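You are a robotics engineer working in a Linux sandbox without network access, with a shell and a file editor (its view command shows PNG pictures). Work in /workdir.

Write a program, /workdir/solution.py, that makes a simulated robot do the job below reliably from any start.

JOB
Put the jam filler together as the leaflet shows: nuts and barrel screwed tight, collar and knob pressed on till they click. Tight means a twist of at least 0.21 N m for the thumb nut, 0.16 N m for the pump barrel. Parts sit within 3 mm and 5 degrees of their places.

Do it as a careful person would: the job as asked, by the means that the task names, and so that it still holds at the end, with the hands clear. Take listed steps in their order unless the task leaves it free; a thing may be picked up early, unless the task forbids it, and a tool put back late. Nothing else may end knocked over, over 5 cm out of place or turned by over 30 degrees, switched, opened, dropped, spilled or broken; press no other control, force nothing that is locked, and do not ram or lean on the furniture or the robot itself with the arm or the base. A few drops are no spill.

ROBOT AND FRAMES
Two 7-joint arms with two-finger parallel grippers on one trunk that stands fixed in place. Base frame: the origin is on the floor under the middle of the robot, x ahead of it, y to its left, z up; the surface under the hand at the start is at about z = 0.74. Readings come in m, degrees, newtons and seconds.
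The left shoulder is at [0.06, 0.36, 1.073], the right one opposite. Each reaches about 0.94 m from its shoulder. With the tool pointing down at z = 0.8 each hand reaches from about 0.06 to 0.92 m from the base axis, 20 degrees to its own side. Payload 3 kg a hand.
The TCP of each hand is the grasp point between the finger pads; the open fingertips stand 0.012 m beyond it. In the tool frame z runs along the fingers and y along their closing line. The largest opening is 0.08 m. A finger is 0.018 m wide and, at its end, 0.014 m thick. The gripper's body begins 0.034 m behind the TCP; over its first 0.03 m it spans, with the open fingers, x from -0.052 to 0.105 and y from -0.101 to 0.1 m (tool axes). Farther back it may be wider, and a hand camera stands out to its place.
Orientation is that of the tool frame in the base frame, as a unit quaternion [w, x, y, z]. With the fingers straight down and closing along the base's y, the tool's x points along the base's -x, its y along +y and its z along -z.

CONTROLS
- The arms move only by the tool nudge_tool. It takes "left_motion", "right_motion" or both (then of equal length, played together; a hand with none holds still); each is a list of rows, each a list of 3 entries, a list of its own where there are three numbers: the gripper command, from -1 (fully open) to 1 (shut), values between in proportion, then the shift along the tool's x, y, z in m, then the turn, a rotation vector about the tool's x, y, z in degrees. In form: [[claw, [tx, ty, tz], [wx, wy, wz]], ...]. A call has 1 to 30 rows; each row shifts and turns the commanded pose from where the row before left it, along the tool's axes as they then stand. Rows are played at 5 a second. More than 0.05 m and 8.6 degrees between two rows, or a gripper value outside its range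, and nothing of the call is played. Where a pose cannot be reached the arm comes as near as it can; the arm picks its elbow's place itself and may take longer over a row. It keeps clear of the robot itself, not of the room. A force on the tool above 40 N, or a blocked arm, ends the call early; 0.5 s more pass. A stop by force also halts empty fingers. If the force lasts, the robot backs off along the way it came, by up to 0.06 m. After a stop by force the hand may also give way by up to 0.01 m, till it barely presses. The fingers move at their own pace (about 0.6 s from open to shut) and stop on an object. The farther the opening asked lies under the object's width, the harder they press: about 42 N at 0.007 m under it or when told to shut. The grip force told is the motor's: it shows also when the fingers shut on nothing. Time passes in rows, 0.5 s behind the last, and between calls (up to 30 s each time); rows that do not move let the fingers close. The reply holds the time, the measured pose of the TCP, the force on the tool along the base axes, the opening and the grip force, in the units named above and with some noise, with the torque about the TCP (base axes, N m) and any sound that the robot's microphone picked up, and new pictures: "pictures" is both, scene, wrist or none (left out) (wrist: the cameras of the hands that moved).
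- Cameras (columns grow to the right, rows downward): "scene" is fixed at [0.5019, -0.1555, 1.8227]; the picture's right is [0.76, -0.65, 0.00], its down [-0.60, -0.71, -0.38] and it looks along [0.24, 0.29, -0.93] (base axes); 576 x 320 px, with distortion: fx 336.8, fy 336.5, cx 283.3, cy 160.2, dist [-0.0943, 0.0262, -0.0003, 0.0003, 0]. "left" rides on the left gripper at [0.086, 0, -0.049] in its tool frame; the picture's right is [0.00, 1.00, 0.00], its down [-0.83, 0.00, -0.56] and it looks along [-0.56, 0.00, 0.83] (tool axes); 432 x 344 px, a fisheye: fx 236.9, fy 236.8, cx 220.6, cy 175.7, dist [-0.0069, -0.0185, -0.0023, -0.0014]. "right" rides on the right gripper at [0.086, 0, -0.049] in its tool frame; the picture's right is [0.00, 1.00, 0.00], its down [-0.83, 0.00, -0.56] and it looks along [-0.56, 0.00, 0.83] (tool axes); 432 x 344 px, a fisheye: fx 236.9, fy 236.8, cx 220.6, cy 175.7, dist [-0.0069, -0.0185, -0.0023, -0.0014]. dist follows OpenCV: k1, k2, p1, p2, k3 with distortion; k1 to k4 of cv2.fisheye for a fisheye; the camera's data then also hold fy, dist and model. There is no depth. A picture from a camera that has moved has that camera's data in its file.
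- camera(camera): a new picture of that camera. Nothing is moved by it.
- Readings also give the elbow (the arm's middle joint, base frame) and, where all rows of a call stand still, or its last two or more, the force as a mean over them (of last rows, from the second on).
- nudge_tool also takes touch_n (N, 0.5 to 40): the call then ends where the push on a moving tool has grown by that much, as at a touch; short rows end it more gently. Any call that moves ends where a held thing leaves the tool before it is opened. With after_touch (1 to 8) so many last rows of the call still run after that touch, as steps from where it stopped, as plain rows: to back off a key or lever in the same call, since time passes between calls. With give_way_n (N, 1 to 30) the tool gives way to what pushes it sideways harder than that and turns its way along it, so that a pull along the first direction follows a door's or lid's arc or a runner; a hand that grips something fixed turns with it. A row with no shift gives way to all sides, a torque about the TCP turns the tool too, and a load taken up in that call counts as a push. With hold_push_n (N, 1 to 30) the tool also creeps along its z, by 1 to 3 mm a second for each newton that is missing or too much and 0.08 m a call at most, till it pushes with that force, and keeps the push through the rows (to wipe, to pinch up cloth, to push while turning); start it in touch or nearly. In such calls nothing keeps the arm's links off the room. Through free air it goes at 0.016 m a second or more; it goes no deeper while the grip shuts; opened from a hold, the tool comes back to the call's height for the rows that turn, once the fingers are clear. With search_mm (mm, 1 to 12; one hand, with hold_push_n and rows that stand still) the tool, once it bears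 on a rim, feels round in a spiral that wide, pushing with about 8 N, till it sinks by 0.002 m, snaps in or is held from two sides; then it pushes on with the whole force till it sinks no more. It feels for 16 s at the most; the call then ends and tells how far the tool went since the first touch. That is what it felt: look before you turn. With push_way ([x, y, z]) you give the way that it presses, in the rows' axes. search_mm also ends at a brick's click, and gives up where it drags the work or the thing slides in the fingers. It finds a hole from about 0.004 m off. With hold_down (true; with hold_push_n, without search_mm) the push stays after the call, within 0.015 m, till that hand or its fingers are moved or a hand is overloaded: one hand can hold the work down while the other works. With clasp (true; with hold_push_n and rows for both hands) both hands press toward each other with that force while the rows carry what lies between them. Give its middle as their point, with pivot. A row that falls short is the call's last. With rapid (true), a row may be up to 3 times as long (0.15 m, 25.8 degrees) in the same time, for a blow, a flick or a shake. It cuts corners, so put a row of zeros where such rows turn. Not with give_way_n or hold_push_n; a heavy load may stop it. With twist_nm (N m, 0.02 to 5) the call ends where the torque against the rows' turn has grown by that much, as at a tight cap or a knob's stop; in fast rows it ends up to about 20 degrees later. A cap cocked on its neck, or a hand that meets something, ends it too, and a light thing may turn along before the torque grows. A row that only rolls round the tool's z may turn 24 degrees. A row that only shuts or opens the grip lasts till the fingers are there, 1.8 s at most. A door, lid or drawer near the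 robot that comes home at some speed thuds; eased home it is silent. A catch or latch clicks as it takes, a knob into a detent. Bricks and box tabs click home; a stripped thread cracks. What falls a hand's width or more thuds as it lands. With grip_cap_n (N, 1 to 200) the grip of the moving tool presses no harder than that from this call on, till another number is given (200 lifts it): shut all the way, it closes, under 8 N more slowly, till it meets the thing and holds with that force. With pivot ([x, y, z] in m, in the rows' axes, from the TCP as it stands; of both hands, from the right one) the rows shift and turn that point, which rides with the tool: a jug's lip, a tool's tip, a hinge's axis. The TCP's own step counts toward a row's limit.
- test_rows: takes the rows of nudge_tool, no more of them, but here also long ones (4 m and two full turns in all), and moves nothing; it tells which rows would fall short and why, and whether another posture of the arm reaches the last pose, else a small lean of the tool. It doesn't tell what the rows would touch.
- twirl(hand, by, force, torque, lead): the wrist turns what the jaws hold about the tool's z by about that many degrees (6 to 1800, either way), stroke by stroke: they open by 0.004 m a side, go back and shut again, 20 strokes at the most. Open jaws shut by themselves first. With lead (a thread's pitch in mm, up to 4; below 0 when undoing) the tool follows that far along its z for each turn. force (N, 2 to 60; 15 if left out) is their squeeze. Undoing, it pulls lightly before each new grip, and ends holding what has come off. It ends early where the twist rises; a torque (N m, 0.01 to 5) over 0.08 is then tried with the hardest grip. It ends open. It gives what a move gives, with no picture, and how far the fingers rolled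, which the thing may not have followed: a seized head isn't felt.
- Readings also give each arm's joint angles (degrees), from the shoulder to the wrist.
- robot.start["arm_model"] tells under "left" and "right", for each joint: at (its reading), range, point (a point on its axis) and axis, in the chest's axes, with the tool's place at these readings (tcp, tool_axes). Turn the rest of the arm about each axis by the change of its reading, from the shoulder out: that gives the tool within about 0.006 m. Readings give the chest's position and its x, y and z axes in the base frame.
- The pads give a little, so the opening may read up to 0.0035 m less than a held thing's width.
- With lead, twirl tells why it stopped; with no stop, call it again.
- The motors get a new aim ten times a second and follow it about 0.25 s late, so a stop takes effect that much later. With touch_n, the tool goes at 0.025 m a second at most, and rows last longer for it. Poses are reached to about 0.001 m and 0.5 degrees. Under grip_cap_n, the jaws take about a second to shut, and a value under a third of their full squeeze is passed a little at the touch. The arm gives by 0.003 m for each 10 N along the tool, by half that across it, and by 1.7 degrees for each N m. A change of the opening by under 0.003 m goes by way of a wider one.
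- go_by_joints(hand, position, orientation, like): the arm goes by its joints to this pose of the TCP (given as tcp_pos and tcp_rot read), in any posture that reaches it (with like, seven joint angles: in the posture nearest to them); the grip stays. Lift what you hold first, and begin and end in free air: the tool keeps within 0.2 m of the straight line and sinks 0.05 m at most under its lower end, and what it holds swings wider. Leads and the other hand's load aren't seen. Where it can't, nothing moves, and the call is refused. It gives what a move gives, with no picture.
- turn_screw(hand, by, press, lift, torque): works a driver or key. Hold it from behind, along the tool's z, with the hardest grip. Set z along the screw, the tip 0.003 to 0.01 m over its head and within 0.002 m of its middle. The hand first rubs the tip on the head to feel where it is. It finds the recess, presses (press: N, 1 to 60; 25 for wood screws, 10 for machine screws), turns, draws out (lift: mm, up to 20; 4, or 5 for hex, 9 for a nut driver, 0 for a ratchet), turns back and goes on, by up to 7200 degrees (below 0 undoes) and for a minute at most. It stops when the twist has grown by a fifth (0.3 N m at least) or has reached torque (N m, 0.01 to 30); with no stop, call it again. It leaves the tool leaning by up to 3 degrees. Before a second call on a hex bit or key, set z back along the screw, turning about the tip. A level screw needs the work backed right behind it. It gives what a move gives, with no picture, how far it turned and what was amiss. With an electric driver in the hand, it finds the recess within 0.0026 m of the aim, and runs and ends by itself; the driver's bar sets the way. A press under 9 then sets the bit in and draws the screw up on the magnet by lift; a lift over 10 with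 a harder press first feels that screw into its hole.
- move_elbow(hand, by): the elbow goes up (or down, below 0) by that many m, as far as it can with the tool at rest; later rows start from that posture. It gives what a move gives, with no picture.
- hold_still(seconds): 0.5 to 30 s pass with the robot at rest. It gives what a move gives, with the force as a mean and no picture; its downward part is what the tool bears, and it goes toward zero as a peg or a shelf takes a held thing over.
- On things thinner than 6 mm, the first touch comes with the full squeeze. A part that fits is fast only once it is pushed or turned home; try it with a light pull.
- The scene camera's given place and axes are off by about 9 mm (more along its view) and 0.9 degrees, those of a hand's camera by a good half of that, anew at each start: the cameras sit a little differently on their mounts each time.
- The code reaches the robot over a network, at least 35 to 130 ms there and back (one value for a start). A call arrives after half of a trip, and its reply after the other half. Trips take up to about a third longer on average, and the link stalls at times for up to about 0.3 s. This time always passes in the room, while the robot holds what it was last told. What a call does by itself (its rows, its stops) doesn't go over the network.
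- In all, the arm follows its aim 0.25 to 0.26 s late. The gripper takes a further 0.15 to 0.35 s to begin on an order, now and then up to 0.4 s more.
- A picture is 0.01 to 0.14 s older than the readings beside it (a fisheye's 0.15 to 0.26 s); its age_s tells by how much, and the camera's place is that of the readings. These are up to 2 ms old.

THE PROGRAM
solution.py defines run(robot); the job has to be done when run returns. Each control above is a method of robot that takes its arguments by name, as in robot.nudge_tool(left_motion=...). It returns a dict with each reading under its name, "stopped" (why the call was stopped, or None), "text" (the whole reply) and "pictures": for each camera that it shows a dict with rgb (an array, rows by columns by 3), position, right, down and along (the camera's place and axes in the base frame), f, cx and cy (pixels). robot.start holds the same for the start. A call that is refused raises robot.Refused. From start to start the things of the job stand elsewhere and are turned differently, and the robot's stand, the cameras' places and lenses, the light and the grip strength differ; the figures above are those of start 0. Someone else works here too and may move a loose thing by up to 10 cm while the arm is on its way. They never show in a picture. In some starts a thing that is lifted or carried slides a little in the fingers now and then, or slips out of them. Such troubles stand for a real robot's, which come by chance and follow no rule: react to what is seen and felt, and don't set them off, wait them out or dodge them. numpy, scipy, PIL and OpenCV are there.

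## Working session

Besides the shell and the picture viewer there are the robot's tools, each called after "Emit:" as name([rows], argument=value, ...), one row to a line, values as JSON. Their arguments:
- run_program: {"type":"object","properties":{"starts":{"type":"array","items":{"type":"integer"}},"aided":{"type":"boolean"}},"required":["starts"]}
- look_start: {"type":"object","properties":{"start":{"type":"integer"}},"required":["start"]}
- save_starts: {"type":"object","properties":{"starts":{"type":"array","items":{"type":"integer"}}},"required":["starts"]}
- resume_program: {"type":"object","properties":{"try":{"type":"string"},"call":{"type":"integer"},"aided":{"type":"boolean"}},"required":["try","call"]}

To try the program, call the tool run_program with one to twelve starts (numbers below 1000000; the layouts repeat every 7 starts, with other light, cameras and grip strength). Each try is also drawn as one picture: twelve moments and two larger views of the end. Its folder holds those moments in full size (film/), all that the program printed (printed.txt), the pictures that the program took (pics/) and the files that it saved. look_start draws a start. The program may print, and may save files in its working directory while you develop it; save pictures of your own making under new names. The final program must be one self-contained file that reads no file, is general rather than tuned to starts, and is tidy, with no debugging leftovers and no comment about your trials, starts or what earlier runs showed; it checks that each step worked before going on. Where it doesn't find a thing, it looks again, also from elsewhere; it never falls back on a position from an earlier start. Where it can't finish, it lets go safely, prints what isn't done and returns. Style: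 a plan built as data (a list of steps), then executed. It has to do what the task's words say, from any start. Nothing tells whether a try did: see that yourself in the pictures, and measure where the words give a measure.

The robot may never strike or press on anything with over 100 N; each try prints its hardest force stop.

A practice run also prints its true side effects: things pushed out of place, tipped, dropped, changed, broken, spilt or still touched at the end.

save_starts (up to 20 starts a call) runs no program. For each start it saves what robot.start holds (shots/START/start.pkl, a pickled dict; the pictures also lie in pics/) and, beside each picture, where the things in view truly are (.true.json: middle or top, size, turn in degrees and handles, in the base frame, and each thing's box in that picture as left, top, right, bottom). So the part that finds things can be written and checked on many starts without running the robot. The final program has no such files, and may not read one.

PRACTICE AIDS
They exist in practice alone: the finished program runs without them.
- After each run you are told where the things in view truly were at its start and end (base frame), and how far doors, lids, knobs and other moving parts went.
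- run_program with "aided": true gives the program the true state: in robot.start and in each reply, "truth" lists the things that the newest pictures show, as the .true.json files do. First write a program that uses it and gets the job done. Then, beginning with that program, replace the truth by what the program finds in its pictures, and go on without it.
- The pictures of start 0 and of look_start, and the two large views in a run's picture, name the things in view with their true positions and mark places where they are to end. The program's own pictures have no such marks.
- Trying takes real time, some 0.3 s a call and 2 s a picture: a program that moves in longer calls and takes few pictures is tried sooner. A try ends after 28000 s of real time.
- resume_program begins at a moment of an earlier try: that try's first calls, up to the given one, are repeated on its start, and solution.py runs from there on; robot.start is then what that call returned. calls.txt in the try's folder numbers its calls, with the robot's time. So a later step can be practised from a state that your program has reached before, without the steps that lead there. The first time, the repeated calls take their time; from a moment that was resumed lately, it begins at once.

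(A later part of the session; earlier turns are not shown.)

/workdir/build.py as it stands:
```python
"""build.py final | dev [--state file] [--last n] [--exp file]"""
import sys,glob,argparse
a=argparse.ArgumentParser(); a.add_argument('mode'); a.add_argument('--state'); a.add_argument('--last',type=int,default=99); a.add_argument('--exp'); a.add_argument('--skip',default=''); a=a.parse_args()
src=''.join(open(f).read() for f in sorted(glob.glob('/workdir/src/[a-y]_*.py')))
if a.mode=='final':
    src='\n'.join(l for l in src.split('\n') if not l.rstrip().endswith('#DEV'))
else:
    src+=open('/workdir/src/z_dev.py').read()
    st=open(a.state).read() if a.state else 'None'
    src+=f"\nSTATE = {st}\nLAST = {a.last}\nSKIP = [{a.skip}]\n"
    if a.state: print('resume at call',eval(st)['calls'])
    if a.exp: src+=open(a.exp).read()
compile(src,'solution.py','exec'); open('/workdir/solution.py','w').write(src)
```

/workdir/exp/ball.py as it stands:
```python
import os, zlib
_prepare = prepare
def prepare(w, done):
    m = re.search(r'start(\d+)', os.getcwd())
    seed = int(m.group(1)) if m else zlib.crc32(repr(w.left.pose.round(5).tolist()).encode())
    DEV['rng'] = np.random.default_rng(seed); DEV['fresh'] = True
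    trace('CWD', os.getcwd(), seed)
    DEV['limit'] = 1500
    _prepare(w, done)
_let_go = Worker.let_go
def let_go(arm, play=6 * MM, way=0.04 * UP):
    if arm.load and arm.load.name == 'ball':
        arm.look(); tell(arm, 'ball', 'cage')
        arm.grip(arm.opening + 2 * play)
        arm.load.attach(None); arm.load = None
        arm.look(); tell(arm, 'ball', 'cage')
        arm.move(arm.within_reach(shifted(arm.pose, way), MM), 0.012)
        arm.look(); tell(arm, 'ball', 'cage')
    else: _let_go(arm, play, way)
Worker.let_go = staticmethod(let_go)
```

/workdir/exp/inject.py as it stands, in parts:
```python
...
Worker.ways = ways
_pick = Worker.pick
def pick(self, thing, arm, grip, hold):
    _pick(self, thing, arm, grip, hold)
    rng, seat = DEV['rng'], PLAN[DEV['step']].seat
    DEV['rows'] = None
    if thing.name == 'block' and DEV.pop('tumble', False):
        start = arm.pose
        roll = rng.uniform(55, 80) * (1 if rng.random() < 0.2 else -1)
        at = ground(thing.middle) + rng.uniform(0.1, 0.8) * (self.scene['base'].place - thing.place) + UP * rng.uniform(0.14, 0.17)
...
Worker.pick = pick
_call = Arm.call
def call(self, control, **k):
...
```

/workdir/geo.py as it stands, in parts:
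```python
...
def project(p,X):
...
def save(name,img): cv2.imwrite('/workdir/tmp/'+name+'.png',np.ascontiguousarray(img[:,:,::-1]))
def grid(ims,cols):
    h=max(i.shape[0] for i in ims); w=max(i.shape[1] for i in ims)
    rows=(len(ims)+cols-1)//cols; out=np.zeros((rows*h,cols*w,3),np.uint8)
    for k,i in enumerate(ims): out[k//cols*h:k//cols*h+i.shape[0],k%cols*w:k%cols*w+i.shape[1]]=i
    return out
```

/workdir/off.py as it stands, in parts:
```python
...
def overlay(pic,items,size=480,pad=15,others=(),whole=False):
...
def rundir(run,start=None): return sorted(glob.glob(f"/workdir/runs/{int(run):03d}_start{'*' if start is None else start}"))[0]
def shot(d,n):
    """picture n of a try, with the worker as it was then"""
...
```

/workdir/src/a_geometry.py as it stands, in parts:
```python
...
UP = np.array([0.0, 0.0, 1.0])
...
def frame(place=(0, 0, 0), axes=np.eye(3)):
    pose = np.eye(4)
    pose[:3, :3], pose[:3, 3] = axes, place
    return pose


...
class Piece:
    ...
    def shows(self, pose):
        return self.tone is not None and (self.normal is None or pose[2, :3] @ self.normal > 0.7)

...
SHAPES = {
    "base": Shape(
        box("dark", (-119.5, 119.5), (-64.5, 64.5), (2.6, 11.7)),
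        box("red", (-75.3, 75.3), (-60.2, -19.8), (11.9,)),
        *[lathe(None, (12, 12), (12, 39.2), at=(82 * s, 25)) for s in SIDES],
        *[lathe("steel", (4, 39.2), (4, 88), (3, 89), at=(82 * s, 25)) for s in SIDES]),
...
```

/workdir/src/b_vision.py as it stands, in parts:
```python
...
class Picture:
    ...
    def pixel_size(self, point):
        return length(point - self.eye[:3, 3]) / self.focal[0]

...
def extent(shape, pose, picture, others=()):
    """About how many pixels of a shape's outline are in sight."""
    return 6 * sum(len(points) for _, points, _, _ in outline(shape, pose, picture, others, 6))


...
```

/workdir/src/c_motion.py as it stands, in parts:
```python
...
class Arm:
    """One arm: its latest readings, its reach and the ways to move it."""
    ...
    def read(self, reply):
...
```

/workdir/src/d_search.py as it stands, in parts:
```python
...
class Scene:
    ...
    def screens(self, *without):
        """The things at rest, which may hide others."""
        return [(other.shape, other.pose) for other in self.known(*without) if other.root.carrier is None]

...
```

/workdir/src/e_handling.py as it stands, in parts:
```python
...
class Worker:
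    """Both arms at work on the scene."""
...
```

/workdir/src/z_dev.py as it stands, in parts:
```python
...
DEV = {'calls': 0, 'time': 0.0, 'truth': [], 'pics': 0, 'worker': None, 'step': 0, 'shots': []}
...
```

```bash
cd /workdir && python3 - <<'E'
s=open('exp/ball.py').read()
s=s.replace("    DEV['limit'] = 1500\n","    DEV['limit'] = 1400\n    DEV['drops'] = set()\n    if seed != 96:\n        SKIP.extend([4, 5, 6, 7, 8, 9, 10, 11, 12, 15, 16, 17]); DEV['drops'] = {'ball'}; DEV['limit'] = 720\n")
inj=open('exp/inject.py').read()
s+='''_pick = Worker.pick
def pick(self, thing, arm, grip, hold):
    _pick(self, thing, arm, grip, hold)
    DEV['rows'] = None
    if thing.name in DEV['drops']:
        DEV['drops'].remove(thing.name); DEV['rows'] = int(DEV['rng'].integers(1, 12))
Worker.pick = pick
'''+inj[inj.index('_call = Arm.call'):]
open('exp/ball.py','w').write(s)
E
python3 build.py dev --exp exp/ball.py
```

```text
(no output)
```

Emit:
run_program(starts=[96,98,99,100,101,102,103], aided=true)

```text
start 96: the program ran to its end; ended at 1401 s after 538 calls; force stops 0; side effects: filler hopper is still touched; picture: runs/030_start96/film.png
truly, at the start (base frame, m): filler base middle [0.832, 0.165, 0.784], turned -93.0 degrees; pump block middle [0.916, 0.458, 0.756], turned -89.0 degrees; jam nozzle middle [0.824, -0.04, 0.762], turned -112.0 degrees; jam nozzle middle [0.798, -0.104, 0.762], turned -112.0 degrees; valve cage middle [0.647, 0.508, 0.758], turned -123.0 degrees; valve ball middle [0.757, -0.185, 0.759], turned -112.0 degrees; jam hopper middle [0.847, -0.216, 0.796], turned -112.0 degrees; hopper lid middle [0.663, 0.402, 0.757], turned -98.0 degrees; piston middle [0.921, -0.074, 0.802], turned -112.0 degrees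; thumb nut middle [0.691, 0.272, 0.747], turned -70.0 degrees; thumb nut middle [0.804, 0.485, 0.747], turned -97.0 degrees; pump barrel middle [0.897, -0.134, 0.783], turned -112.0 degrees; barrel collar middle [0.648, 0.027, 0.748], turned -77.0 degrees; pump knob middle [0.625, -0.101, 0.755], turned -114.0 degrees; draining board middle [0.836, -0.136, 0.752], turned -112.0 degrees
truly, at the end (base frame, m): filler base middle [0.673, 0.166, 0.784], turned -66.0 degrees; pump block middle [0.688, 0.172, 0.796], turned -67.0 degrees; jam nozzle middle [0.613, 0.189, 0.794], turned -67.0 degrees; jam nozzle middle [0.649, 0.106, 0.794], turned -66.0 degrees; valve cage middle [0.682, 0.209, 0.812], turned -68.0 degrees; valve ball middle [0.682, 0.209, 0.823], turned -68.0 degrees; jam hopper middle [0.683, 0.208, 0.931], turned -19.0 degrees; hopper lid middle [0.663, 0.402, 0.757], turned -98.0 degrees; piston middle [0.71, 0.142, 0.85], turned -98.0 degrees; thumb nut middle [0.729, 0.1, 0.819], turned -111.0 degrees; thumb nut middle [0.663, 0.251, 0.819], turned -131.0 degrees; pump barrel middle [0.71, 0.142, 0.832], turned -79.0 degrees; barrel collar middle [0.71, 0.142, 0.869], turned -55.0 degrees; pump knob middle [0.71, 0.142, 0.91], turned -95.0 degrees
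piston into the barrel: the right hand did not arrive (stopped in row 16 (right hand): the held thing left the tool; the commanded pose is now the measured one)
stop
step 15 time 1401.0 pics 123 real 1864

start 98: the program ran to its end; ended at 721 s after 430 calls; force stops 0; side effects: none; picture: runs/030_start98/film.png
truly, at the start (base frame, m): filler base middle [0.794, 0.173, 0.784], turned -75.0 degrees; pump block middle [0.916, 0.46, 0.756], turned -106.0 degrees; jam nozzle middle [0.758, -0.077, 0.762], turned -89.0 degrees; jam nozzle middle [0.759, -0.147, 0.762], turned -89.0 degrees; valve cage middle [0.774, 0.525, 0.758], turned -105.0 degrees; valve ball middle [0.754, -0.237, 0.759], turned -89.0 degrees; jam hopper middle [0.849, -0.23, 0.796], turned -89.0 degrees; hopper lid middle [0.679, 0.439, 0.757], turned -79.0 degrees; piston middle [0.861, -0.07, 0.802], turned -89.0 degrees; thumb nut middle [0.647, 0.26, 0.747], turned -58.0 degrees; thumb nut middle [0.741, 0.343, 0.747], turned -86.0 degrees; pump barrel middle [0.862, -0.135, 0.783], turned -89.0 degrees; barrel collar middle [0.611, 0.09, 0.748], turned -74.0 degrees; pump knob middle [0.658, -0.091, 0.755], turned -86.0 degrees
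truly, at the end (base frame, m): filler base middle [0.685, 0.169, 0.784], turned -66.0 degrees; pump block middle [0.7, 0.175, 0.796], turned -67.0 degrees; jam nozzle middle [0.758, -0.077, 0.762], turned -89.0 degrees; jam nozzle middle [0.759, -0.147, 0.762], turned -89.0 degrees; valve cage middle [0.694, 0.212, 0.812], turned -127.0 degrees; valve ball middle [0.745, -0.167, 0.755], turned -83.0 degrees; jam hopper middle [0.849, -0.23, 0.796], turned -89.0 degrees; hopper lid middle [0.628, 0.549, 0.757], turned -75.0 degrees; piston middle [0.861, -0.07, 0.802], turned -89.0 degrees; thumb nut middle [0.612, 0.339, 0.747], turned -52.0 degrees; thumb nut middle [0.741, 0.343, 0.747], turned -86.0 degrees; pump barrel middle [0.862, -0.135, 0.783], turned -89.0 degrees; barrel collar middle [0.602, -0.03, 0.748], turned -81.0 degrees; pump knob middle [0.658, -0.091, 0.755], turned -86.0 degrees; draining board middle [0.808, -0.161, 0.752], turned -89.0 degrees
valve ball into the cage: the ball has slipped out of the fingers
stop
step 14 time 721.1 pics 117 real 802

start 99: the program ran to its end; ended at 720 s after 348 calls; force stops 0; side effects: none; picture: runs/030_start99/film.png
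truly, at the start (base frame, m): filler base middle [0.757, 0.166, 0.784], turned -62.0 degrees; pump block middle [0.87, 0.479, 0.756], turned -108.0 degrees; jam nozzle middle [0.747, -0.043, 0.762], turned -87.0 degrees; jam nozzle middle [0.75, -0.113, 0.762], turned -87.0 degrees; valve cage middle [0.775, 0.49, 0.758], turned -79.0 degrees; valve ball middle [0.747, -0.203, 0.759], turned -87.0 degrees; jam hopper middle [0.842, -0.194, 0.796], turned -87.0 degrees; hopper lid middle [0.672, 0.452, 0.757], turned -77.0 degrees; piston middle [0.85, -0.033, 0.802], turned -87.0 degrees; thumb nut middle [0.7, 0.338, 0.747], turned -94.0 degrees; thumb nut middle [0.877, 0.343, 0.747], turned -88.0 degrees; pump barrel middle [0.853, -0.098, 0.783], turned -87.0 degrees; barrel collar middle [0.586, 0.006, 0.748], turned -89.0 degrees; pump knob middle [0.64, -0.087, 0.755], turned -95.0 degrees; draining board middle [0.799, -0.126, 0.752], turned -87.0 degrees
truly, at the end (base frame, m): filler base middle [0.676, 0.174, 0.784], turned -72.0 degrees; pump block middle [0.691, 0.179, 0.796], turned -73.0 degrees; jam nozzle middle [0.747, -0.043, 0.762], turned -88.0 degrees; jam nozzle middle [0.75, -0.113, 0.762], turned -88.0 degrees; valve cage middle [0.688, 0.216, 0.812], turned -86.0 degrees; valve ball middle [0.7, 0.033, 0.749], turned 106.0 degrees; jam hopper middle [0.842, -0.194, 0.796], turned -87.0 degrees; hopper lid middle [0.672, 0.452, 0.757], turned -77.0 degrees; piston middle [0.85, -0.033, 0.802], turned -87.0 degrees; thumb nut middle [0.724, 0.103, 0.819], turned -172.0 degrees; thumb nut middle [0.877, 0.343, 0.747], turned -88.0 degrees; pump barrel middle [0.853, -0.098, 0.783], turned -87.0 degrees; barrel collar middle [0.586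, 0.006, 0.748], turned -89.0 degrees; pump knob middle [0.64, -0.087, 0.755], turned -95.0 degrees; draining board middle [0.799, -0.125, 0.752], turned -87.0 degrees
draw the base within reach: the left hand did not arrive (stopped in row 6 (left hand): the held thing left the tool; the commanded pose is now the measured one)
valve ball into the cage: the ball has slipped out of the fingers
stop
step 14 time 720.5 pics 83 real 908

start 100: the program ran to its end; ended at 722 s after 413 calls; force stops 1, the hardest at 40 N; side effects: none; picture: runs/030_start100/film.png
truly, at the start (base frame, m): filler base middle [0.812, 0.155, 0.784], turned -109.0 degrees; pump block middle [0.844, 0.427, 0.756], turned -86.0 degrees; jam nozzle middle [0.778, -0.04, 0.762], turned -91.0 degrees; jam nozzle middle [0.776, -0.11, 0.762], turned -91.0 degrees; valve cage middle [0.765, 0.549, 0.758], turned -114.0 degrees; valve ball middle [0.767, -0.199, 0.759], turned -91.0 degrees; jam hopper middle [0.862, -0.196, 0.796], turned -91.0 degrees; hopper lid middle [0.662, 0.45, 0.757], turned -80.0 degrees; piston middle [0.881, -0.037, 0.802], turned -91.0 degrees; thumb nut middle [0.658, 0.296, 0.747], turned -105.0 degrees; thumb nut middle [0.761, 0.354, 0.747], turned -88.0 degrees; pump barrel middle [0.879, -0.102, 0.783], turned -91.0 degrees; barrel collar middle [0.604, 0.034, 0.748], turned -82.0 degrees; pump knob middle [0.671, -0.103, 0.755], turned -75.0 degrees; draining board middle [0.824, -0.126, 0.752], turned -91.0 degrees
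truly, at the end (base frame, m): filler base middle [0.678, 0.165, 0.784], turned -66.0 degrees; pump block middle [0.692, 0.172, 0.796], turned -66.0 degrees; jam nozzle middle [0.778, -0.039, 0.762], turned -91.0 degrees; jam nozzle middle [0.776, -0.109, 0.762], turned -91.0 degrees; valve cage middle [0.686, 0.209, 0.812], turned -126.0 degrees; valve ball middle [0.719, -0.042, 0.749], turned 159.0 degrees; jam hopper middle [0.863, -0.197, 0.796], turned -91.0 degrees; hopper lid middle [0.662, 0.45, 0.757], turned -80.0 degrees; piston middle [0.881, -0.037, 0.802], turned -91.0 degrees; thumb nut middle [0.61, 0.34, 0.747], turned -105.0 degrees; thumb nut middle [0.761, 0.354, 0.747], turned -88.0 degrees; pump barrel middle [0.88, -0.102, 0.783], turned -91.0 degrees; barrel collar middle [0.604, 0.034, 0.748], turned -82.0 degrees; pump knob middle [0.671, -0.103, 0.755], turned -75.0 degrees
valve ball into the cage: the ball has slipped out of the fingers
stop
step 14 time 722.2 pics 117 real 841

start 101: the program ran to its end; ended at 722 s after 437 calls; force stops 0; side effects: none; picture: runs/030_start101/film.png
truly, at the start (base frame, m): filler base middle [0.787, 0.187, 0.784], turned -109.0 degrees; pump block middle [0.915, 0.453, 0.756], turned -98.0 degrees; jam nozzle middle [0.758, -0.008, 0.762], turned -91.0 degrees; jam nozzle middle [0.757, -0.078, 0.762], turned -91.0 degrees; valve cage middle [0.799, 0.534, 0.758], turned -86.0 degrees; valve ball middle [0.748, -0.168, 0.759], turned -91.0 degrees; jam hopper middle [0.843, -0.164, 0.796], turned -91.0 degrees; hopper lid middle [0.665, 0.46, 0.757], turned -116.0 degrees; piston middle [0.861, -0.005, 0.802], turned -91.0 degrees; thumb nut middle [0.823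, 0.393, 0.747], turned -109.0 degrees; thumb nut middle [0.827, 0.455, 0.747], turned -76.0 degrees; pump barrel middle [0.86, -0.07, 0.783], turned -91.0 degrees; barrel collar middle [0.588, -0.003, 0.748], turned -99.0 degrees; pump knob middle [0.619, -0.108, 0.755], turned -101.0 degrees
truly, at the end (base frame, m): filler base middle [0.686, 0.186, 0.784], turned -67.0 degrees; pump block middle [0.701, 0.193, 0.796], turned -67.0 degrees; jam nozzle middle [0.758, -0.008, 0.762], turned -91.0 degrees; jam nozzle middle [0.757, -0.078, 0.762], turned -91.0 degrees; valve cage middle [0.696, 0.229, 0.812], turned -100.0 degrees; valve ball middle [0.741, -0.104, 0.755], turned -82.0 degrees; jam hopper middle [0.843, -0.164, 0.796], turned -91.0 degrees; hopper lid middle [0.665, 0.46, 0.757], turned -116.0 degrees; piston middle [0.861, -0.004, 0.802], turned -91.0 degrees; thumb nut middle [0.828, 0.28, 0.747], turned -105.0 degrees; thumb nut middle [0.728, 0.56, 0.747], turned -33.0 degrees; pump barrel middle [0.86, -0.069, 0.783], turned -91.0 degrees; barrel collar middle [0.588, -0.003, 0.748], turned -99.0 degrees; pump knob middle [0.619, -0.108, 0.755], turned -101.0 degrees
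valve ball into the cage: the ball has slipped out of the fingers
stop
step 14 time 722.4 pics 123 real 833

start 102: the program ran to its end; ended at 720 s after 413 calls; force stops 0; side effects: none; picture: runs/030_start102/film.png
truly, at the start (base frame, m): filler base middle [0.77, 0.162, 0.784], turned -68.0 degrees; pump block middle [0.844, 0.432, 0.756], turned -96.0 degrees; jam nozzle middle [0.78, -0.081, 0.762], turned -87.0 degrees; jam nozzle middle [0.783, -0.151, 0.762], turned -87.0 degrees; valve cage middle [0.766, 0.481, 0.758], turned -81.0 degrees; valve ball middle [0.78, -0.241, 0.759], turned -87.0 degrees; jam hopper middle [0.875, -0.232, 0.796], turned -87.0 degrees; hopper lid middle [0.672, 0.455, 0.757], turned -98.0 degrees; piston middle [0.882, -0.071, 0.802], turned -87.0 degrees; thumb nut middle [0.752, 0.335, 0.747], turned -84.0 degrees; thumb nut middle [0.642, 0.338, 0.747], turned -87.0 degrees; pump barrel middle [0.885, -0.136, 0.783], turned -87.0 degrees; barrel collar middle [0.658, -0.038, 0.748], turned -110.0 degrees; pump knob middle [0.648, -0.114, 0.755], turned -119.0 degrees; draining board middle [0.832, -0.164, 0.752], turned -87.0 degrees
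truly, at the end (base frame, m): filler base middle [0.674, 0.174, 0.784], turned -75.0 degrees; pump block middle [0.69, 0.179, 0.796], turned -76.0 degrees; jam nozzle middle [0.78, -0.081, 0.762], turned -87.0 degrees; jam nozzle middle [0.783, -0.151, 0.762], turned -87.0 degrees; valve cage middle [0.69, 0.217, 0.812], turned -109.0 degrees; valve ball middle [0.767, -0.172, 0.755], turned 135.0 degrees; jam hopper middle [0.875, -0.232, 0.796], turned -87.0 degrees; hopper lid middle [0.672, 0.455, 0.757], turned -98.0 degrees; piston middle [0.882, -0.071, 0.802], turned -87.0 degrees; thumb nut middle [0.752, 0.335, 0.747], turned -84.0 degrees; thumb nut middle [0.642, 0.338, 0.747], turned -87.0 degrees; pump barrel middle [0.886, -0.136, 0.783], turned -87.0 degrees; barrel collar middle [0.658, -0.038, 0.748], turned -110.0 degrees; pump knob middle [0.648, -0.114, 0.755], turned -119.0 degrees; jam filler leaflet middle [1.031, 0.37, 0.873], turned -94.0 degrees
valve ball into the cage: the ball has slipped out of the fingers
stop
step 14 time 720.3 pics 116 real 798

start 103: the program ran to its end; ended at 723 s after 446 calls; force stops 0; side effects: none; picture: runs/030_start103/film.png
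truly, at the start (base frame, m): filler base middle [0.832, 0.165, 0.784], turned -93.0 degrees; pump block middle [0.916, 0.458, 0.756], turned -89.0 degrees; jam nozzle middle [0.824, -0.04, 0.762], turned -112.0 degrees; jam nozzle middle [0.798, -0.104, 0.762], turned -112.0 degrees; valve cage middle [0.647, 0.508, 0.758], turned -123.0 degrees; valve ball middle [0.757, -0.185, 0.759], turned -112.0 degrees; jam hopper middle [0.847, -0.216, 0.796], turned -112.0 degrees; hopper lid middle [0.663, 0.402, 0.757], turned -98.0 degrees; piston middle [0.921, -0.074, 0.802], turned -112.0 degrees; thumb nut middle [0.691, 0.272, 0.747], turned -70.0 degrees; thumb nut middle [0.804, 0.485, 0.747], turned -97.0 degrees; pump barrel middle [0.897, -0.134, 0.783], turned -112.0 degrees; barrel collar middle [0.648, 0.027, 0.748], turned -77.0 degrees; pump knob middle [0.625, -0.101, 0.755], turned -114.0 degrees; draining board middle [0.836, -0.136, 0.752], turned -112.0 degrees
truly, at the end (base frame, m): filler base middle [0.678, 0.165, 0.784], turned -65.0 degrees; pump block middle [0.693, 0.172, 0.796], turned -65.0 degrees; jam nozzle middle [0.824, -0.039, 0.762], turned -112.0 degrees; jam nozzle middle [0.798, -0.104, 0.762], turned -112.0 degrees; valve cage middle [0.686, 0.208, 0.812], turned -152.0 degrees; valve ball middle [0.739, -0.05, 0.749], turned -136.0 degrees; jam hopper middle [0.847, -0.216, 0.796], turned -112.0 degrees; hopper lid middle [0.663, 0.402, 0.757], turned -98.0 degrees; piston middle [0.921, -0.074, 0.802], turned -112.0 degrees; thumb nut middle [0.75, 0.34, 0.747], turned -67.0 degrees; thumb nut middle [0.729, 0.499, 0.747], turned -75.0 degrees; pump barrel middle [0.897, -0.134, 0.783], turned -112.0 degrees; barrel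 collar middle [0.68, -0.031, 0.748], turned -77.0 degrees; pump knob middle [0.625, -0.101, 0.755], turned -114.0 degrees
valve ball into the cage: the ball has slipped out of the fingers
stop
step 14 time 722.6 pics 125 real 868
```

```bash
cd /workdir && for s in 98 99 100 101 102 103; do echo == $s; G='INJECT|DROPPED|LOST|CLOSE|LOCATED|SETBACK|choose ball|force on' W=150 ./lg 030 $s valve.ball.into | head -14; done; echo; V=1 W=200 ./lg 030 96 valve.ball.into | sed -n '10,34p'; grep -n "40 N\|force stop\|stopped" runs/030_start100/log.txt | grep -v "changed by" | head -3 | cut -c1-330
```

```text
== 98
 315.4 choose ball right 0 42.376 9 20
 330.5 INJECT ball row 4 of 29
 340.0 SETBACK the ball has slipped out of the fingers
 342.3 DROPPED ball [0.6933 0.2119 0.8935]
 379.2 LOST ball 55 [0.6933 0.2119 0.74 ] [([0.745, -0.167, 0.755], -83.0, 49)]
 398.8 CLOSE ball 58 [ 0.7537 -0.2374 0.7564] 0.0
 417.5 CLOSE ball 61 [0.7007 0.1122 0.7788] 0.207
 431.9 CLOSE ball 64 [0.6507 0.2371 0.7742] 0.398
 446.7 LOST ball 67 [0.642 0.14 0.74 ] [([0.745, -0.167, 0.755], -83.0, 49)]
 462.6 CLOSE ball 70 [0.6486 0.0829 0.7592] 0.401
 477.6 CLOSE ball 73 [0.6006 0.1897 0.7501] 0.401
 496.5 CLOSE ball 76 [ 0.6052 -0.002 0.7569] 0.401
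 523.8 LOST ball 79 [0.832 0.14 0.74 ] [([0.745, -0.167, 0.755], -83.0, 49)]
 552.1 CLOSE ball 82 [0.7906 0.1049 0.7476] 0.401
== 99
 567.0 choose ball right 0 42.338 11 20
 585.0 INJECT ball row 11 of 27
 594.1 SETBACK the ball has slipped out of the fingers
 596.3 DROPPED ball [0.6907 0.217 0.8924]
 633.6 LOST ball 65 [0.6907 0.217 0.74 ] [([0.7, 0.033, 0.749], 106.0, 140)]
 649.5 CLOSE ball 68 [0.701 0.1042 0.7667] 0.581
 664.0 CLOSE ball 71 [0.6673 0.2073 0.7717] 0.581
 682.2 CLOSE ball 74 [ 0.7453 -0.201 0.757 ] 0.581
 700.2 LOST ball 77 [0.638 0.14 0.74 ] [([0.7, 0.033, 0.749], 106.0, 140)]
 716.2 CLOSE ball 80 [0.6971 0.0935 0.7752] 0.581
== 100
 248.0 choose ball right 0 42.304 14 20
 263.8 INJECT ball row 9 of 27
 273.2 SETBACK the ball has slipped out of the fingers
 275.5 DROPPED ball [0.6861 0.2092 0.8908]
 313.6 LOST ball 44 [0.6861 0.2092 0.74 ] [([0.735, -0.048, 0.755], 128.0, 101)]
 334.9 CLOSE ball 47 [ 0.7644 -0.1998 0.7585] 0.0
 354.5 CLOSE ball 50 [0.7037 0.1022 0.7718] 0.196
 369.4 LOST ball 53 [0.64 0.14 0.74] [([0.735, -0.048, 0.755], 128.0, 101)]
 385.8 CLOSE ball 56 [0.6071 0.1542 0.7514] 0.196
 401.4 CLOSE ball 59 [0.6006 0.0603 0.7521] 0.196
 416.3 CLOSE ball 62 [0.7399 0.0762 0.7567] 0.571
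 431.2 LOST ball 65 [0.83 0.14 0.74] [([0.735, -0.048, 0.755], 128.0, 101)]
 447.7 CLOSE ball 68 [0.7445 0.1331 0.7723] 0.571
 462.4 CLOSE ball 71 [0.9895 0.2487 0.7499] 0.571
== 101
 255.8 choose ball right 0 39.18 17 20
 271.0 INJECT ball row 4 of 26
 279.8 SETBACK the ball has slipped out of the fingers
 281.9 DROPPED ball [0.6952 0.2306 0.8935]
 318.2 LOST ball 45 [0.6952 0.2306 0.74 ] [([0.741, -0.104, 0.755], -82.0, 63)]
 337.5 CLOSE ball 48 [ 0.745 -0.1674 0.7574] 0.0
 358.0 LOST ball 51 [0.638 0.14 0.74 ] [([0.741, -0.104, 0.755], -82.0, 63)]
 373.7 CLOSE ball 54 [0.7201 0.1108 0.7703] 0.405
 388.0 CLOSE ball 57 [0.645 0.1061 0.7513] 0.536
 402.2 CLOSE ball 60 [0.8083 0.2796 0.7593] 0.536
 416.5 LOST ball 63 [0.638 0.38 0.74 ] [([0.741, -0.104, 0.755], -82.0, 63)]
 432.5 CLOSE ball 66 [0.6034 0.2885 0.746 ] 0.536
 446.9 CLOSE ball 69 [0.6913 0.2856 0.7622] 0.536
 461.4 LOST ball 72 [0.828 0.14 0.74 ] [([0.741, -0.104, 0.755], -82.0, 63)]
== 102
 246.3 choose ball right 0 42.438 7 20
 262.6 INJECT ball row 5 of 30
 272.4 SETBACK the ball has slipped out of the fingers
 274.8 DROPPED ball [0.6889 0.2143 0.8917]
 313.6 LOST ball 40 [0.6889 0.2143 0.74 ] [([0.767, -0.172, 0.755], 135.0, 97)]
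 329.7 CLOSE ball 43 [0.6561 0.1831 0.7607] 0.267
 344.7 LOST ball 46 [0.642 0.14 0.74 ] [([0.767, -0.172, 0.755], 135.0, 97)]
 360.9 CLOSE ball 49 [0.6038 0.1701 0.7515] 0.458
 375.8 CLOSE ball 52 [0.6589 0.1857 0.7576] 0.458
 390.8 CLOSE ball 55 [0.6109 0.2895 0.7542] 0.458
 406.1 LOST ball 58 [0.832 0.14 0.74 ] [([0.767, -0.172, 0.755], 135.0, 97)]
 422.2 CLOSE ball 61 [0.9623 0.1974 0.7508] 0.458
 443.0 CLOSE ball 64 [ 0.7771 -0.2408 0.7569] 0.458
 458.6 CLOSE ball 67 [ 0.7997 -0.0295 0.7457] 0.458
== 103
 307.6 choose ball right 0 41.992 37 20
 322.1 INJECT ball row 7 of 26
 330.9 SETBACK the ball has slipped out of the fingers
 333.0 DROPPED ball [0.6868 0.2089 0.8907]
 369.4 LOST ball 55 [0.6868 0.2089 0.74 ] [([0.739, -0.05, 0.749], -136.0, 39)]
 385.2 CLOSE ball 58 [0.6915 0.1057 0.76 ] 0.264
 399.7 LOST ball 61 [0.64 0.14 0.74] [([0.739, -0.05, 0.749], -136.0, 39)]
 415.3 CLOSE ball 64 [0.7105 0.0921 0.7745] 0.44
 429.3 LOST ball 67 [0.83 0.14 0.74] [([0.739, -0.05, 0.749], -136.0, 39)]
 444.9 CLOSE ball 70 [1.0014 0.2997 0.7456] 0.44
 459.1 CLOSE ball 73 [1.0023 0.2422 0.747 ] 0.44
 479.5 CLOSE ball 76 [ 0.9173 -0.0275 0.7555] 0.591
 497.8 LOST ball 79 [0.64 0.38 0.74] [([0.739, -0.05, 0.749], -136.0, 39)]
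 513.4 CLOSE ball 82 [0.656 0.2693 0.7797] 0.591

1342.6 #501 r 1 [ 754.3 -183.5 765.7] y128.4 t30.1 F 0.2 0.3 0.2 M 0.0 0.04 0.04 w 30.1 0.0 J -6 58 32 86 -76 55 -63
1343.4 #502 r 1 [ 755.2 -181.9 764.8] y128.4 t30.1 F 0.3 -0.3 -0.2 M -0.01 0.03 0.0 w 30.1 0.1 J -6 59 32 86 -76 55 -64
1344.3 #503 r 1 [ 754.1 -183.2 764.9] y128.3 t30.1 F 0.1 0.2 0.0 M 0.01 0.02 -0.02 w 30.1 0.1 J -6 58 32 86 -76 55 -63
1345.5 #504 r 1 [ 754. -183.1 765.1] y128.4 t30.1 F -0.2 0.7 0.2 M 0.0 -0.01 0.01 w 16.5 21.8 J -6 58 32 86 -76 55 -63
1352.0 #505 r 28 [679.2 208.3 900. ] y173.0 t29.7 F -0.4 0.5 0.9 M -0.01 -0.01 -0.02 w 16.5 21.5 J 26 68 42 53 -72 63 -100
1354.5 #508 r 3 [678.8 208.3 869.7] y173.5 t30.1 F -0.3 -1.1 -0.3 M 0.0 0.01 0.0 w 16.5 21.7 J 26 70 43 53 -75 61 -98
1355.6 held ball q 0.90 pic 116 [680.5 208. 850. ] yaw -66.5 lean [0. 0.3] d [-1.9 0.2 -3.8] err [-1.5 -0. -5. ] tyaw -67.0 ttilt 1
1355.6 confirm base q 0.82 pic 115 [673.5 164.7 740. ] yaw -66.1 d [ 0.9 -0.1 0. ] err [ 0.5 -1.3 1.8] tyaw -66.0 ttilt 0
1355.6 confirm base q 0.86 pic 116 [673.1 164.8 740. ] yaw -66.5 d [0.4 0. 0. ] err [ 0.1 -1.2 1.8] tyaw -66.0 ttilt 0
1357.4 #511 r 1 [680.4 207.9 865.5] y173.5 t30.5 F -0.4 -0.7 0.5 M 0.01 0.03 -0.01 w 16.5 21.6 J 26 71 42 53 -76 60 -98
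1358.2 #512 r 1 [679.3 207.5 855.7] y173.5 t30.5 F -0.5 -0.1 0.5 M 0.02 0.02 0.02 w 16.5 22.0 J 26 72 42 53 -76 60 -98
1359.0 #513 r 1 [680.5 208.6 855.6] y173.5 t30.5 F 0.4 0.0 -1.0 M 0.0 0.0 -0.02 w 16.5 21.8 J 26 72 42 52 -76 60 -98
1359.9 #514 r 1 [679.6 208.4 855.9] y173.5 t30.7 F -0.2 0.0 0.3 M -0.04 -0.02 -0.02 w 16.5 22.1 J 26 72 42 53 -76 60 -98
1361.1 #515 r 3 {touch_n: 2} [679.6 207.1 853. ] y173.4 t30.0 F 0.2 -0.5 0.0 M 0.01 0.0 -0.03 w 16.5 21.8 J 26 72 42 53 -76 60 -98
1361.1 felt [ 0.6396 -0.7771 20.0551]
1362.2 TRUE valve cage [0.682, 0.208, 0.812] -68.0 0 [0.794, 0.831] [-35.5 -0.5 32. ]
1362.2 TRUE valve ball [0.683, 0.207, 0.848] -67.0 1 [0.838, 0.857] [-34.2 0.1 68. ]
1363.6 #518 r 1 [679.6 207.2 853.1] y173.4 t30.1 F -0.4 0.7 0.4 M 0.0 0.01 0.01 w 28.6 0.1 J 26 72 42 53 -76 60 -98
1364.7 TRUE valve cage [0.682, 0.209, 0.812] -68.0 0 [0.794, 0.831] [-36.4 -0.1 32. ]
1364.7 TRUE valve ball [0.682, 0.209, 0.823] -68.0 4 [0.813, 0.832] [-36.4 -0.1 43. ]
1366.3 #521 r 4 [679.4 207.7 892.9] y173.5 t30.0 F 1.6 0.1 0.1 M -0.02 -0.03 0.05 w 28.6 0.1 J 25 68 43 54 -74 62 -99
1367.4 TRUE valve cage [0.682, 0.209, 0.812] -68.0 0 [0.794, 0.831] [-36.4 -0.1 32. ]
1367.4 TRUE valve ball [0.682, 0.209, 0.823] -68.0 4 [0.813, 0.832] [-36.4 -0.1 43. ]
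1373.8 #524 r 28 [ 392.4 -461.3 1042.8] y0.1 t0.3 F -1.2 0.6 0.9 M 0.0 0.0 -0.01 w 28.6 0.0 J -50 -40 32 155 22 62 -36
1377.1 #525 l 13 [654.7 213.3 940.3] y-13.8 t0.2 F 0.5 0.8 -1.1 M -0.03 -0.03 0.01 w 39.3 0.1 J 2 20 13 112 -6 48 4
313: 658.2 #381 l 11 {'hold_push_n': 12, 'push_way': [-0.26, -0.0, 0.97]} [710.3 -44.5 769. ] y-120.3 t14.8 F -0.2 -0.5 3.3 M -0.04 0.01 0.0 w 0.0 16.0 J 48 68 -22 61 6 56 -85 stops so far: 1, the hardest at 40 N stopped in row 7 (left hand): the force on the tool passed its limit at 40 N (the readings are from after the stop); 
314: 659.5 #382 l 1  [710.2 -44.6 769.1] y-120.3 t14.8 F 0.6 -0.4 1.2 M 0.02 -0.04 -0.02 w 0.0 0.1 J 48 68 -22 60 6 56 -85 stops so far: 1, the hardest at 40 N
315: 660.9 #383 l 4  [710.5 -44.3 808.6] y-120.3 t14.8 F -1.6 -0.1 -0.2 M 0.04 0.01 -0.02 w 0.0 0.1 J 48 63 -22 63 6 58 -86 stops so far: 1, the hardest at 40 N
```

```bash
cd /workdir && cat > o17.py <<'E'
from off import *
ims=[]
d=rundir(30,96)
for n in (114,115,116,117):
    p=shot(d,n); b=p.W.scene['ball']; ims.append(overlay(p,[(b.shape,b.pose)],320,22))
for s in (98,99,100,101,102,103):
    d=rundir(30,s); N=len(glob.glob(d+'/p*.pkl')); c=[]
    for n in range(38,N):
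        p=shot(d,n); t=[t for t in p.truth if t['name']=='valve ball']
        if not t or p.W.scene['ball'].known: continue
        c0=np.array(t[0]['centre']); pose=frame(c0-0.009*UP)
        if p.shows(p.project(c0),15) and extent(SHAPES['ball'],pose,p,p.W.scene.screens())>0: c.append((p.pixel_size(c0),n,p,pose))
    print(s,[(n,round(a*1e3,2)) for a,n,_,_ in c])
    c.sort(key=lambda x:x[0])
    for a,n,p,pose in (c[0],c[len(c)//2]):
        im=overlay(p,[],320,40) ; m=p.project(pose[:3,3]+0.009*UP); k=4
        M=np.array([[-k,0,160+k*m[0]],[0,-k,160+k*m[1]]]); im=cv2.warpAffine(p.raw,M,(320,320),flags=cv2.INTER_CUBIC); cv2.putText(im,f'{s}/{n}',(4,16),0,0.6,(255,255,0),2); ims.append(im)
save('a',grid(ims,4))
E
python3 o17.py; G='LOCATED|SETBACK|choose|shove|stopover|aside' W=150 ./lg 030 100 valve.ball.into | tail
```

```text
98 [(52, np.float64(2.1)), (53, np.float64(2.34)), (55, np.float64(2.14)), (56, np.float64(2.47)), (58, np.float64(0.72)), (59, np.float64(0.86)), (60, np.float64(0.58)), (61, np.float64(1.58)), (65, np.float64(2.25)), (67, np.float64(2.05)), (69, np.float64(1.7)), (70, np.float64(1.55)), (71, np.float64(1.62)), (73, np.float64(1.98)), (78, np.float64(1.38)), (80, np.float64(2.16)), (83, np.float64(1.7)), (86, np.float64(1.8)), (98, np.float64(2.33)), (107, np.float64(2.17)), (110, np.float64(2.34)), (115, np.float64(1.33)), (116, np.float64(1.0))]
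99 [(62, np.float64(1.4)), (63, np.float64(1.59)), (64, np.float64(1.15)), (65, np.float64(1.41)), (66, np.float64(1.68)), (67, np.float64(1.09)), (68, np.float64(0.84)), (69, np.float64(0.9)), (70, np.float64(0.68)), (71, np.float64(1.15)), (73, np.float64(0.91)), (75, np.float64(1.52)), (77, np.float64(1.39)), (78, np.float64(1.45)), (79, np.float64(1.23)), (80, np.float64(0.82)), (81, np.float64(0.89)), (82, np.float64(0.72))]
100 [(41, np.float64(1.69)), (42, np.float64(1.88)), (43, np.float64(1.38)), (44, np.float64(1.72)), (45, np.float64(1.99)), (46, np.float64(1.34)), (47, np.float64(0.95)), (48, np.float64(1.18)), (50, np.float64(1.1)), (51, np.float64(1.22)), (52, np.float64(0.91)), (53, np.float64(1.67)), (55, np.float64(1.43)), (56, np.float64(1.43)), (57, np.float64(1.49)), (59, np.float64(1.22)), (60, np.float64(1.16)), (61, np.float64(1.16)), (62, np.float64(0.98)), (63, np.float64(1.12)), (64, np.float64(0.79)), (65, np.float64(1.32)), (66, np.float64(1.71)), (68, np.float64(1.13)), (69, np.float64(1.31)), (74, np.float64(0.96)), (75, np.float64(1.24)), (78, np.float64(2.67)), (84, np.float64(1.85)), (86, np.float64(1.77)), (87, np.float64(1.95)), (101, np.float64(1.38)), (102, np.float64(1.25)), (103, np.float64(1.37)), (104, np.float64(0.66)), (105, np.float64(0.66)), (106, np.float64(0.66)), (108, np.float64(1.17)), (109, np.float64(1.09)), (110, np.float64(1.2)), (111, np.float64(0.66)), (112, np.float64(0.67)), (113, np.float64(0.65)), (114, np.float64(1.06)), (116, np.float64(0.87))]
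101 [(42, np.float64(1.94)), (45, np.float64(1.97)), (48, np.float64(0.73)), (49, np.float64(0.84)), (50, np.float64(0.61)), (51, np.float64(1.85)), (52, np.float64(1.99)), (53, np.float64(1.57)), (54, np.float64(1.32)), (55, np.float64(1.45)), (57, np.float64(1.4)), (58, np.float64(1.46)), (64, np.float64(2.89)), (67, np.float64(2.22)), (70, np.float64(2.15)), (72, np.float64(1.54)), (73, np.float64(1.92)), (79, np.float64(2.03)), (82, np.float64(1.53)), (96, np.float64(1.31)), (97, np.float64(1.1)), (98, np.float64(1.43)), (99, np.float64(0.65)), (100, np.float64(0.64)), (101, np.float64(0.65)), (103, np.float64(0.86)), (104, np.float64(1.02)), (105, np.float64(1.04)), (107, np.float64(1.19)), (108, np.float64(0.9)), (109, np.float64(1.02)), (110, np.float64(0.91)), (111, np.float64(0.72)), (112, np.float64(0.68)), (113, np.float64(0.73)), (114, np.float64(0.75)), (116, np.float64(0.89))]
102 [(40, np.float64(2.2)), (43, np.float64(1.93)), (46, np.float64(2.11)), (48, np.float64(1.77)), (49, np.float64(1.98)), (52, np.float64(1.93)), (58, np.float64(1.76)), (64, np.float64(0.76)), (65, np.float64(0.89)), (66, np.float64(0.6)), (67, np.float64(0.72)), (69, np.float64(0.96)), (73, np.float64(2.11)), (91, np.float64(1.43)), (92, np.float64(1.07)), (93, np.float64(1.64)), (94, np.float64(0.77)), (95, np.float64(0.91)), (96, np.float64(0.62)), (97, np.float64(0.7)), (98, np.float64(0.69)), (99, np.float64(0.7)), (100, np.float64(0.96)), (101, np.float64(0.92)), (102, np.float64(1.16)), (103, np.float64(0.68)), (104, np.float64(0.68)), (105, np.float64(0.69)), (106, np.float64(0.97)), (107, np.float64(0.74)), (108, np.float64(1.07)), (109, np.float64(0.65)), (110, np.float64(0.84)), (111, np.float64(0.94))]
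103 [(52, np.float64(1.71)), (53, np.float64(1.92)), (54, np.float64(1.4)), (55, np.float64(1.76)), (56, np.float64(2.03)), (57, np.float64(1.36)), (58, np.float64(1.14)), (59, np.float64(1.25)), (60, np.float64(0.94)), (61, np.float64(1.71)), (62, np.float64(1.82)), (63, np.float64(1.45)), (64, np.float64(1.11)), (65, np.float64(1.22)), (66, np.float64(0.9)), (67, np.float64(1.35)), (68, np.float64(1.74)), (76, np.float64(0.62)), (77, np.float64(0.86)), (78, np.float64(0.56)), (80, np.float64(2.7)), (82, np.float64(1.72)), (83, np.float64(1.94)), (85, np.float64(1.79)), (103, np.float64(1.4)), (104, np.float64(1.27)), (105, np.float64(1.4)), (106, np.float64(0.66)), (107, np.float64(0.66)), (108, np.float64(0.65)), (109, np.float64(0.67)), (110, np.float64(0.71)), (111, np.float64(0.67)), (112, np.float64(1.09)), (113, np.float64(1.0)), (114, np.float64(1.07)), (115, np.float64(0.99)), (116, np.float64(1.21)), (117, np.float64(0.87)), (118, np.float64(0.75)), (119, np.float64(0.8)), (120, np.float64(0.69))]
 248.0 choose ball right 0 42.304 14 20
 273.2 SETBACK the ball has slipped out of the fingers
 636.5 LOCATED ball q 0.82 pic 101 [735. -48. 745.5] yaw 160.3 lean [-0.4 0.1] d err [ 0. 0.1 -0.5] tyaw 128.0 ttilt 101
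 636.5 stopover ball 0 False -inf
 636.5 stopover ball 0 False -inf
 636.5 shove ball left [-0.0483 0.0129 0. ] 15
```

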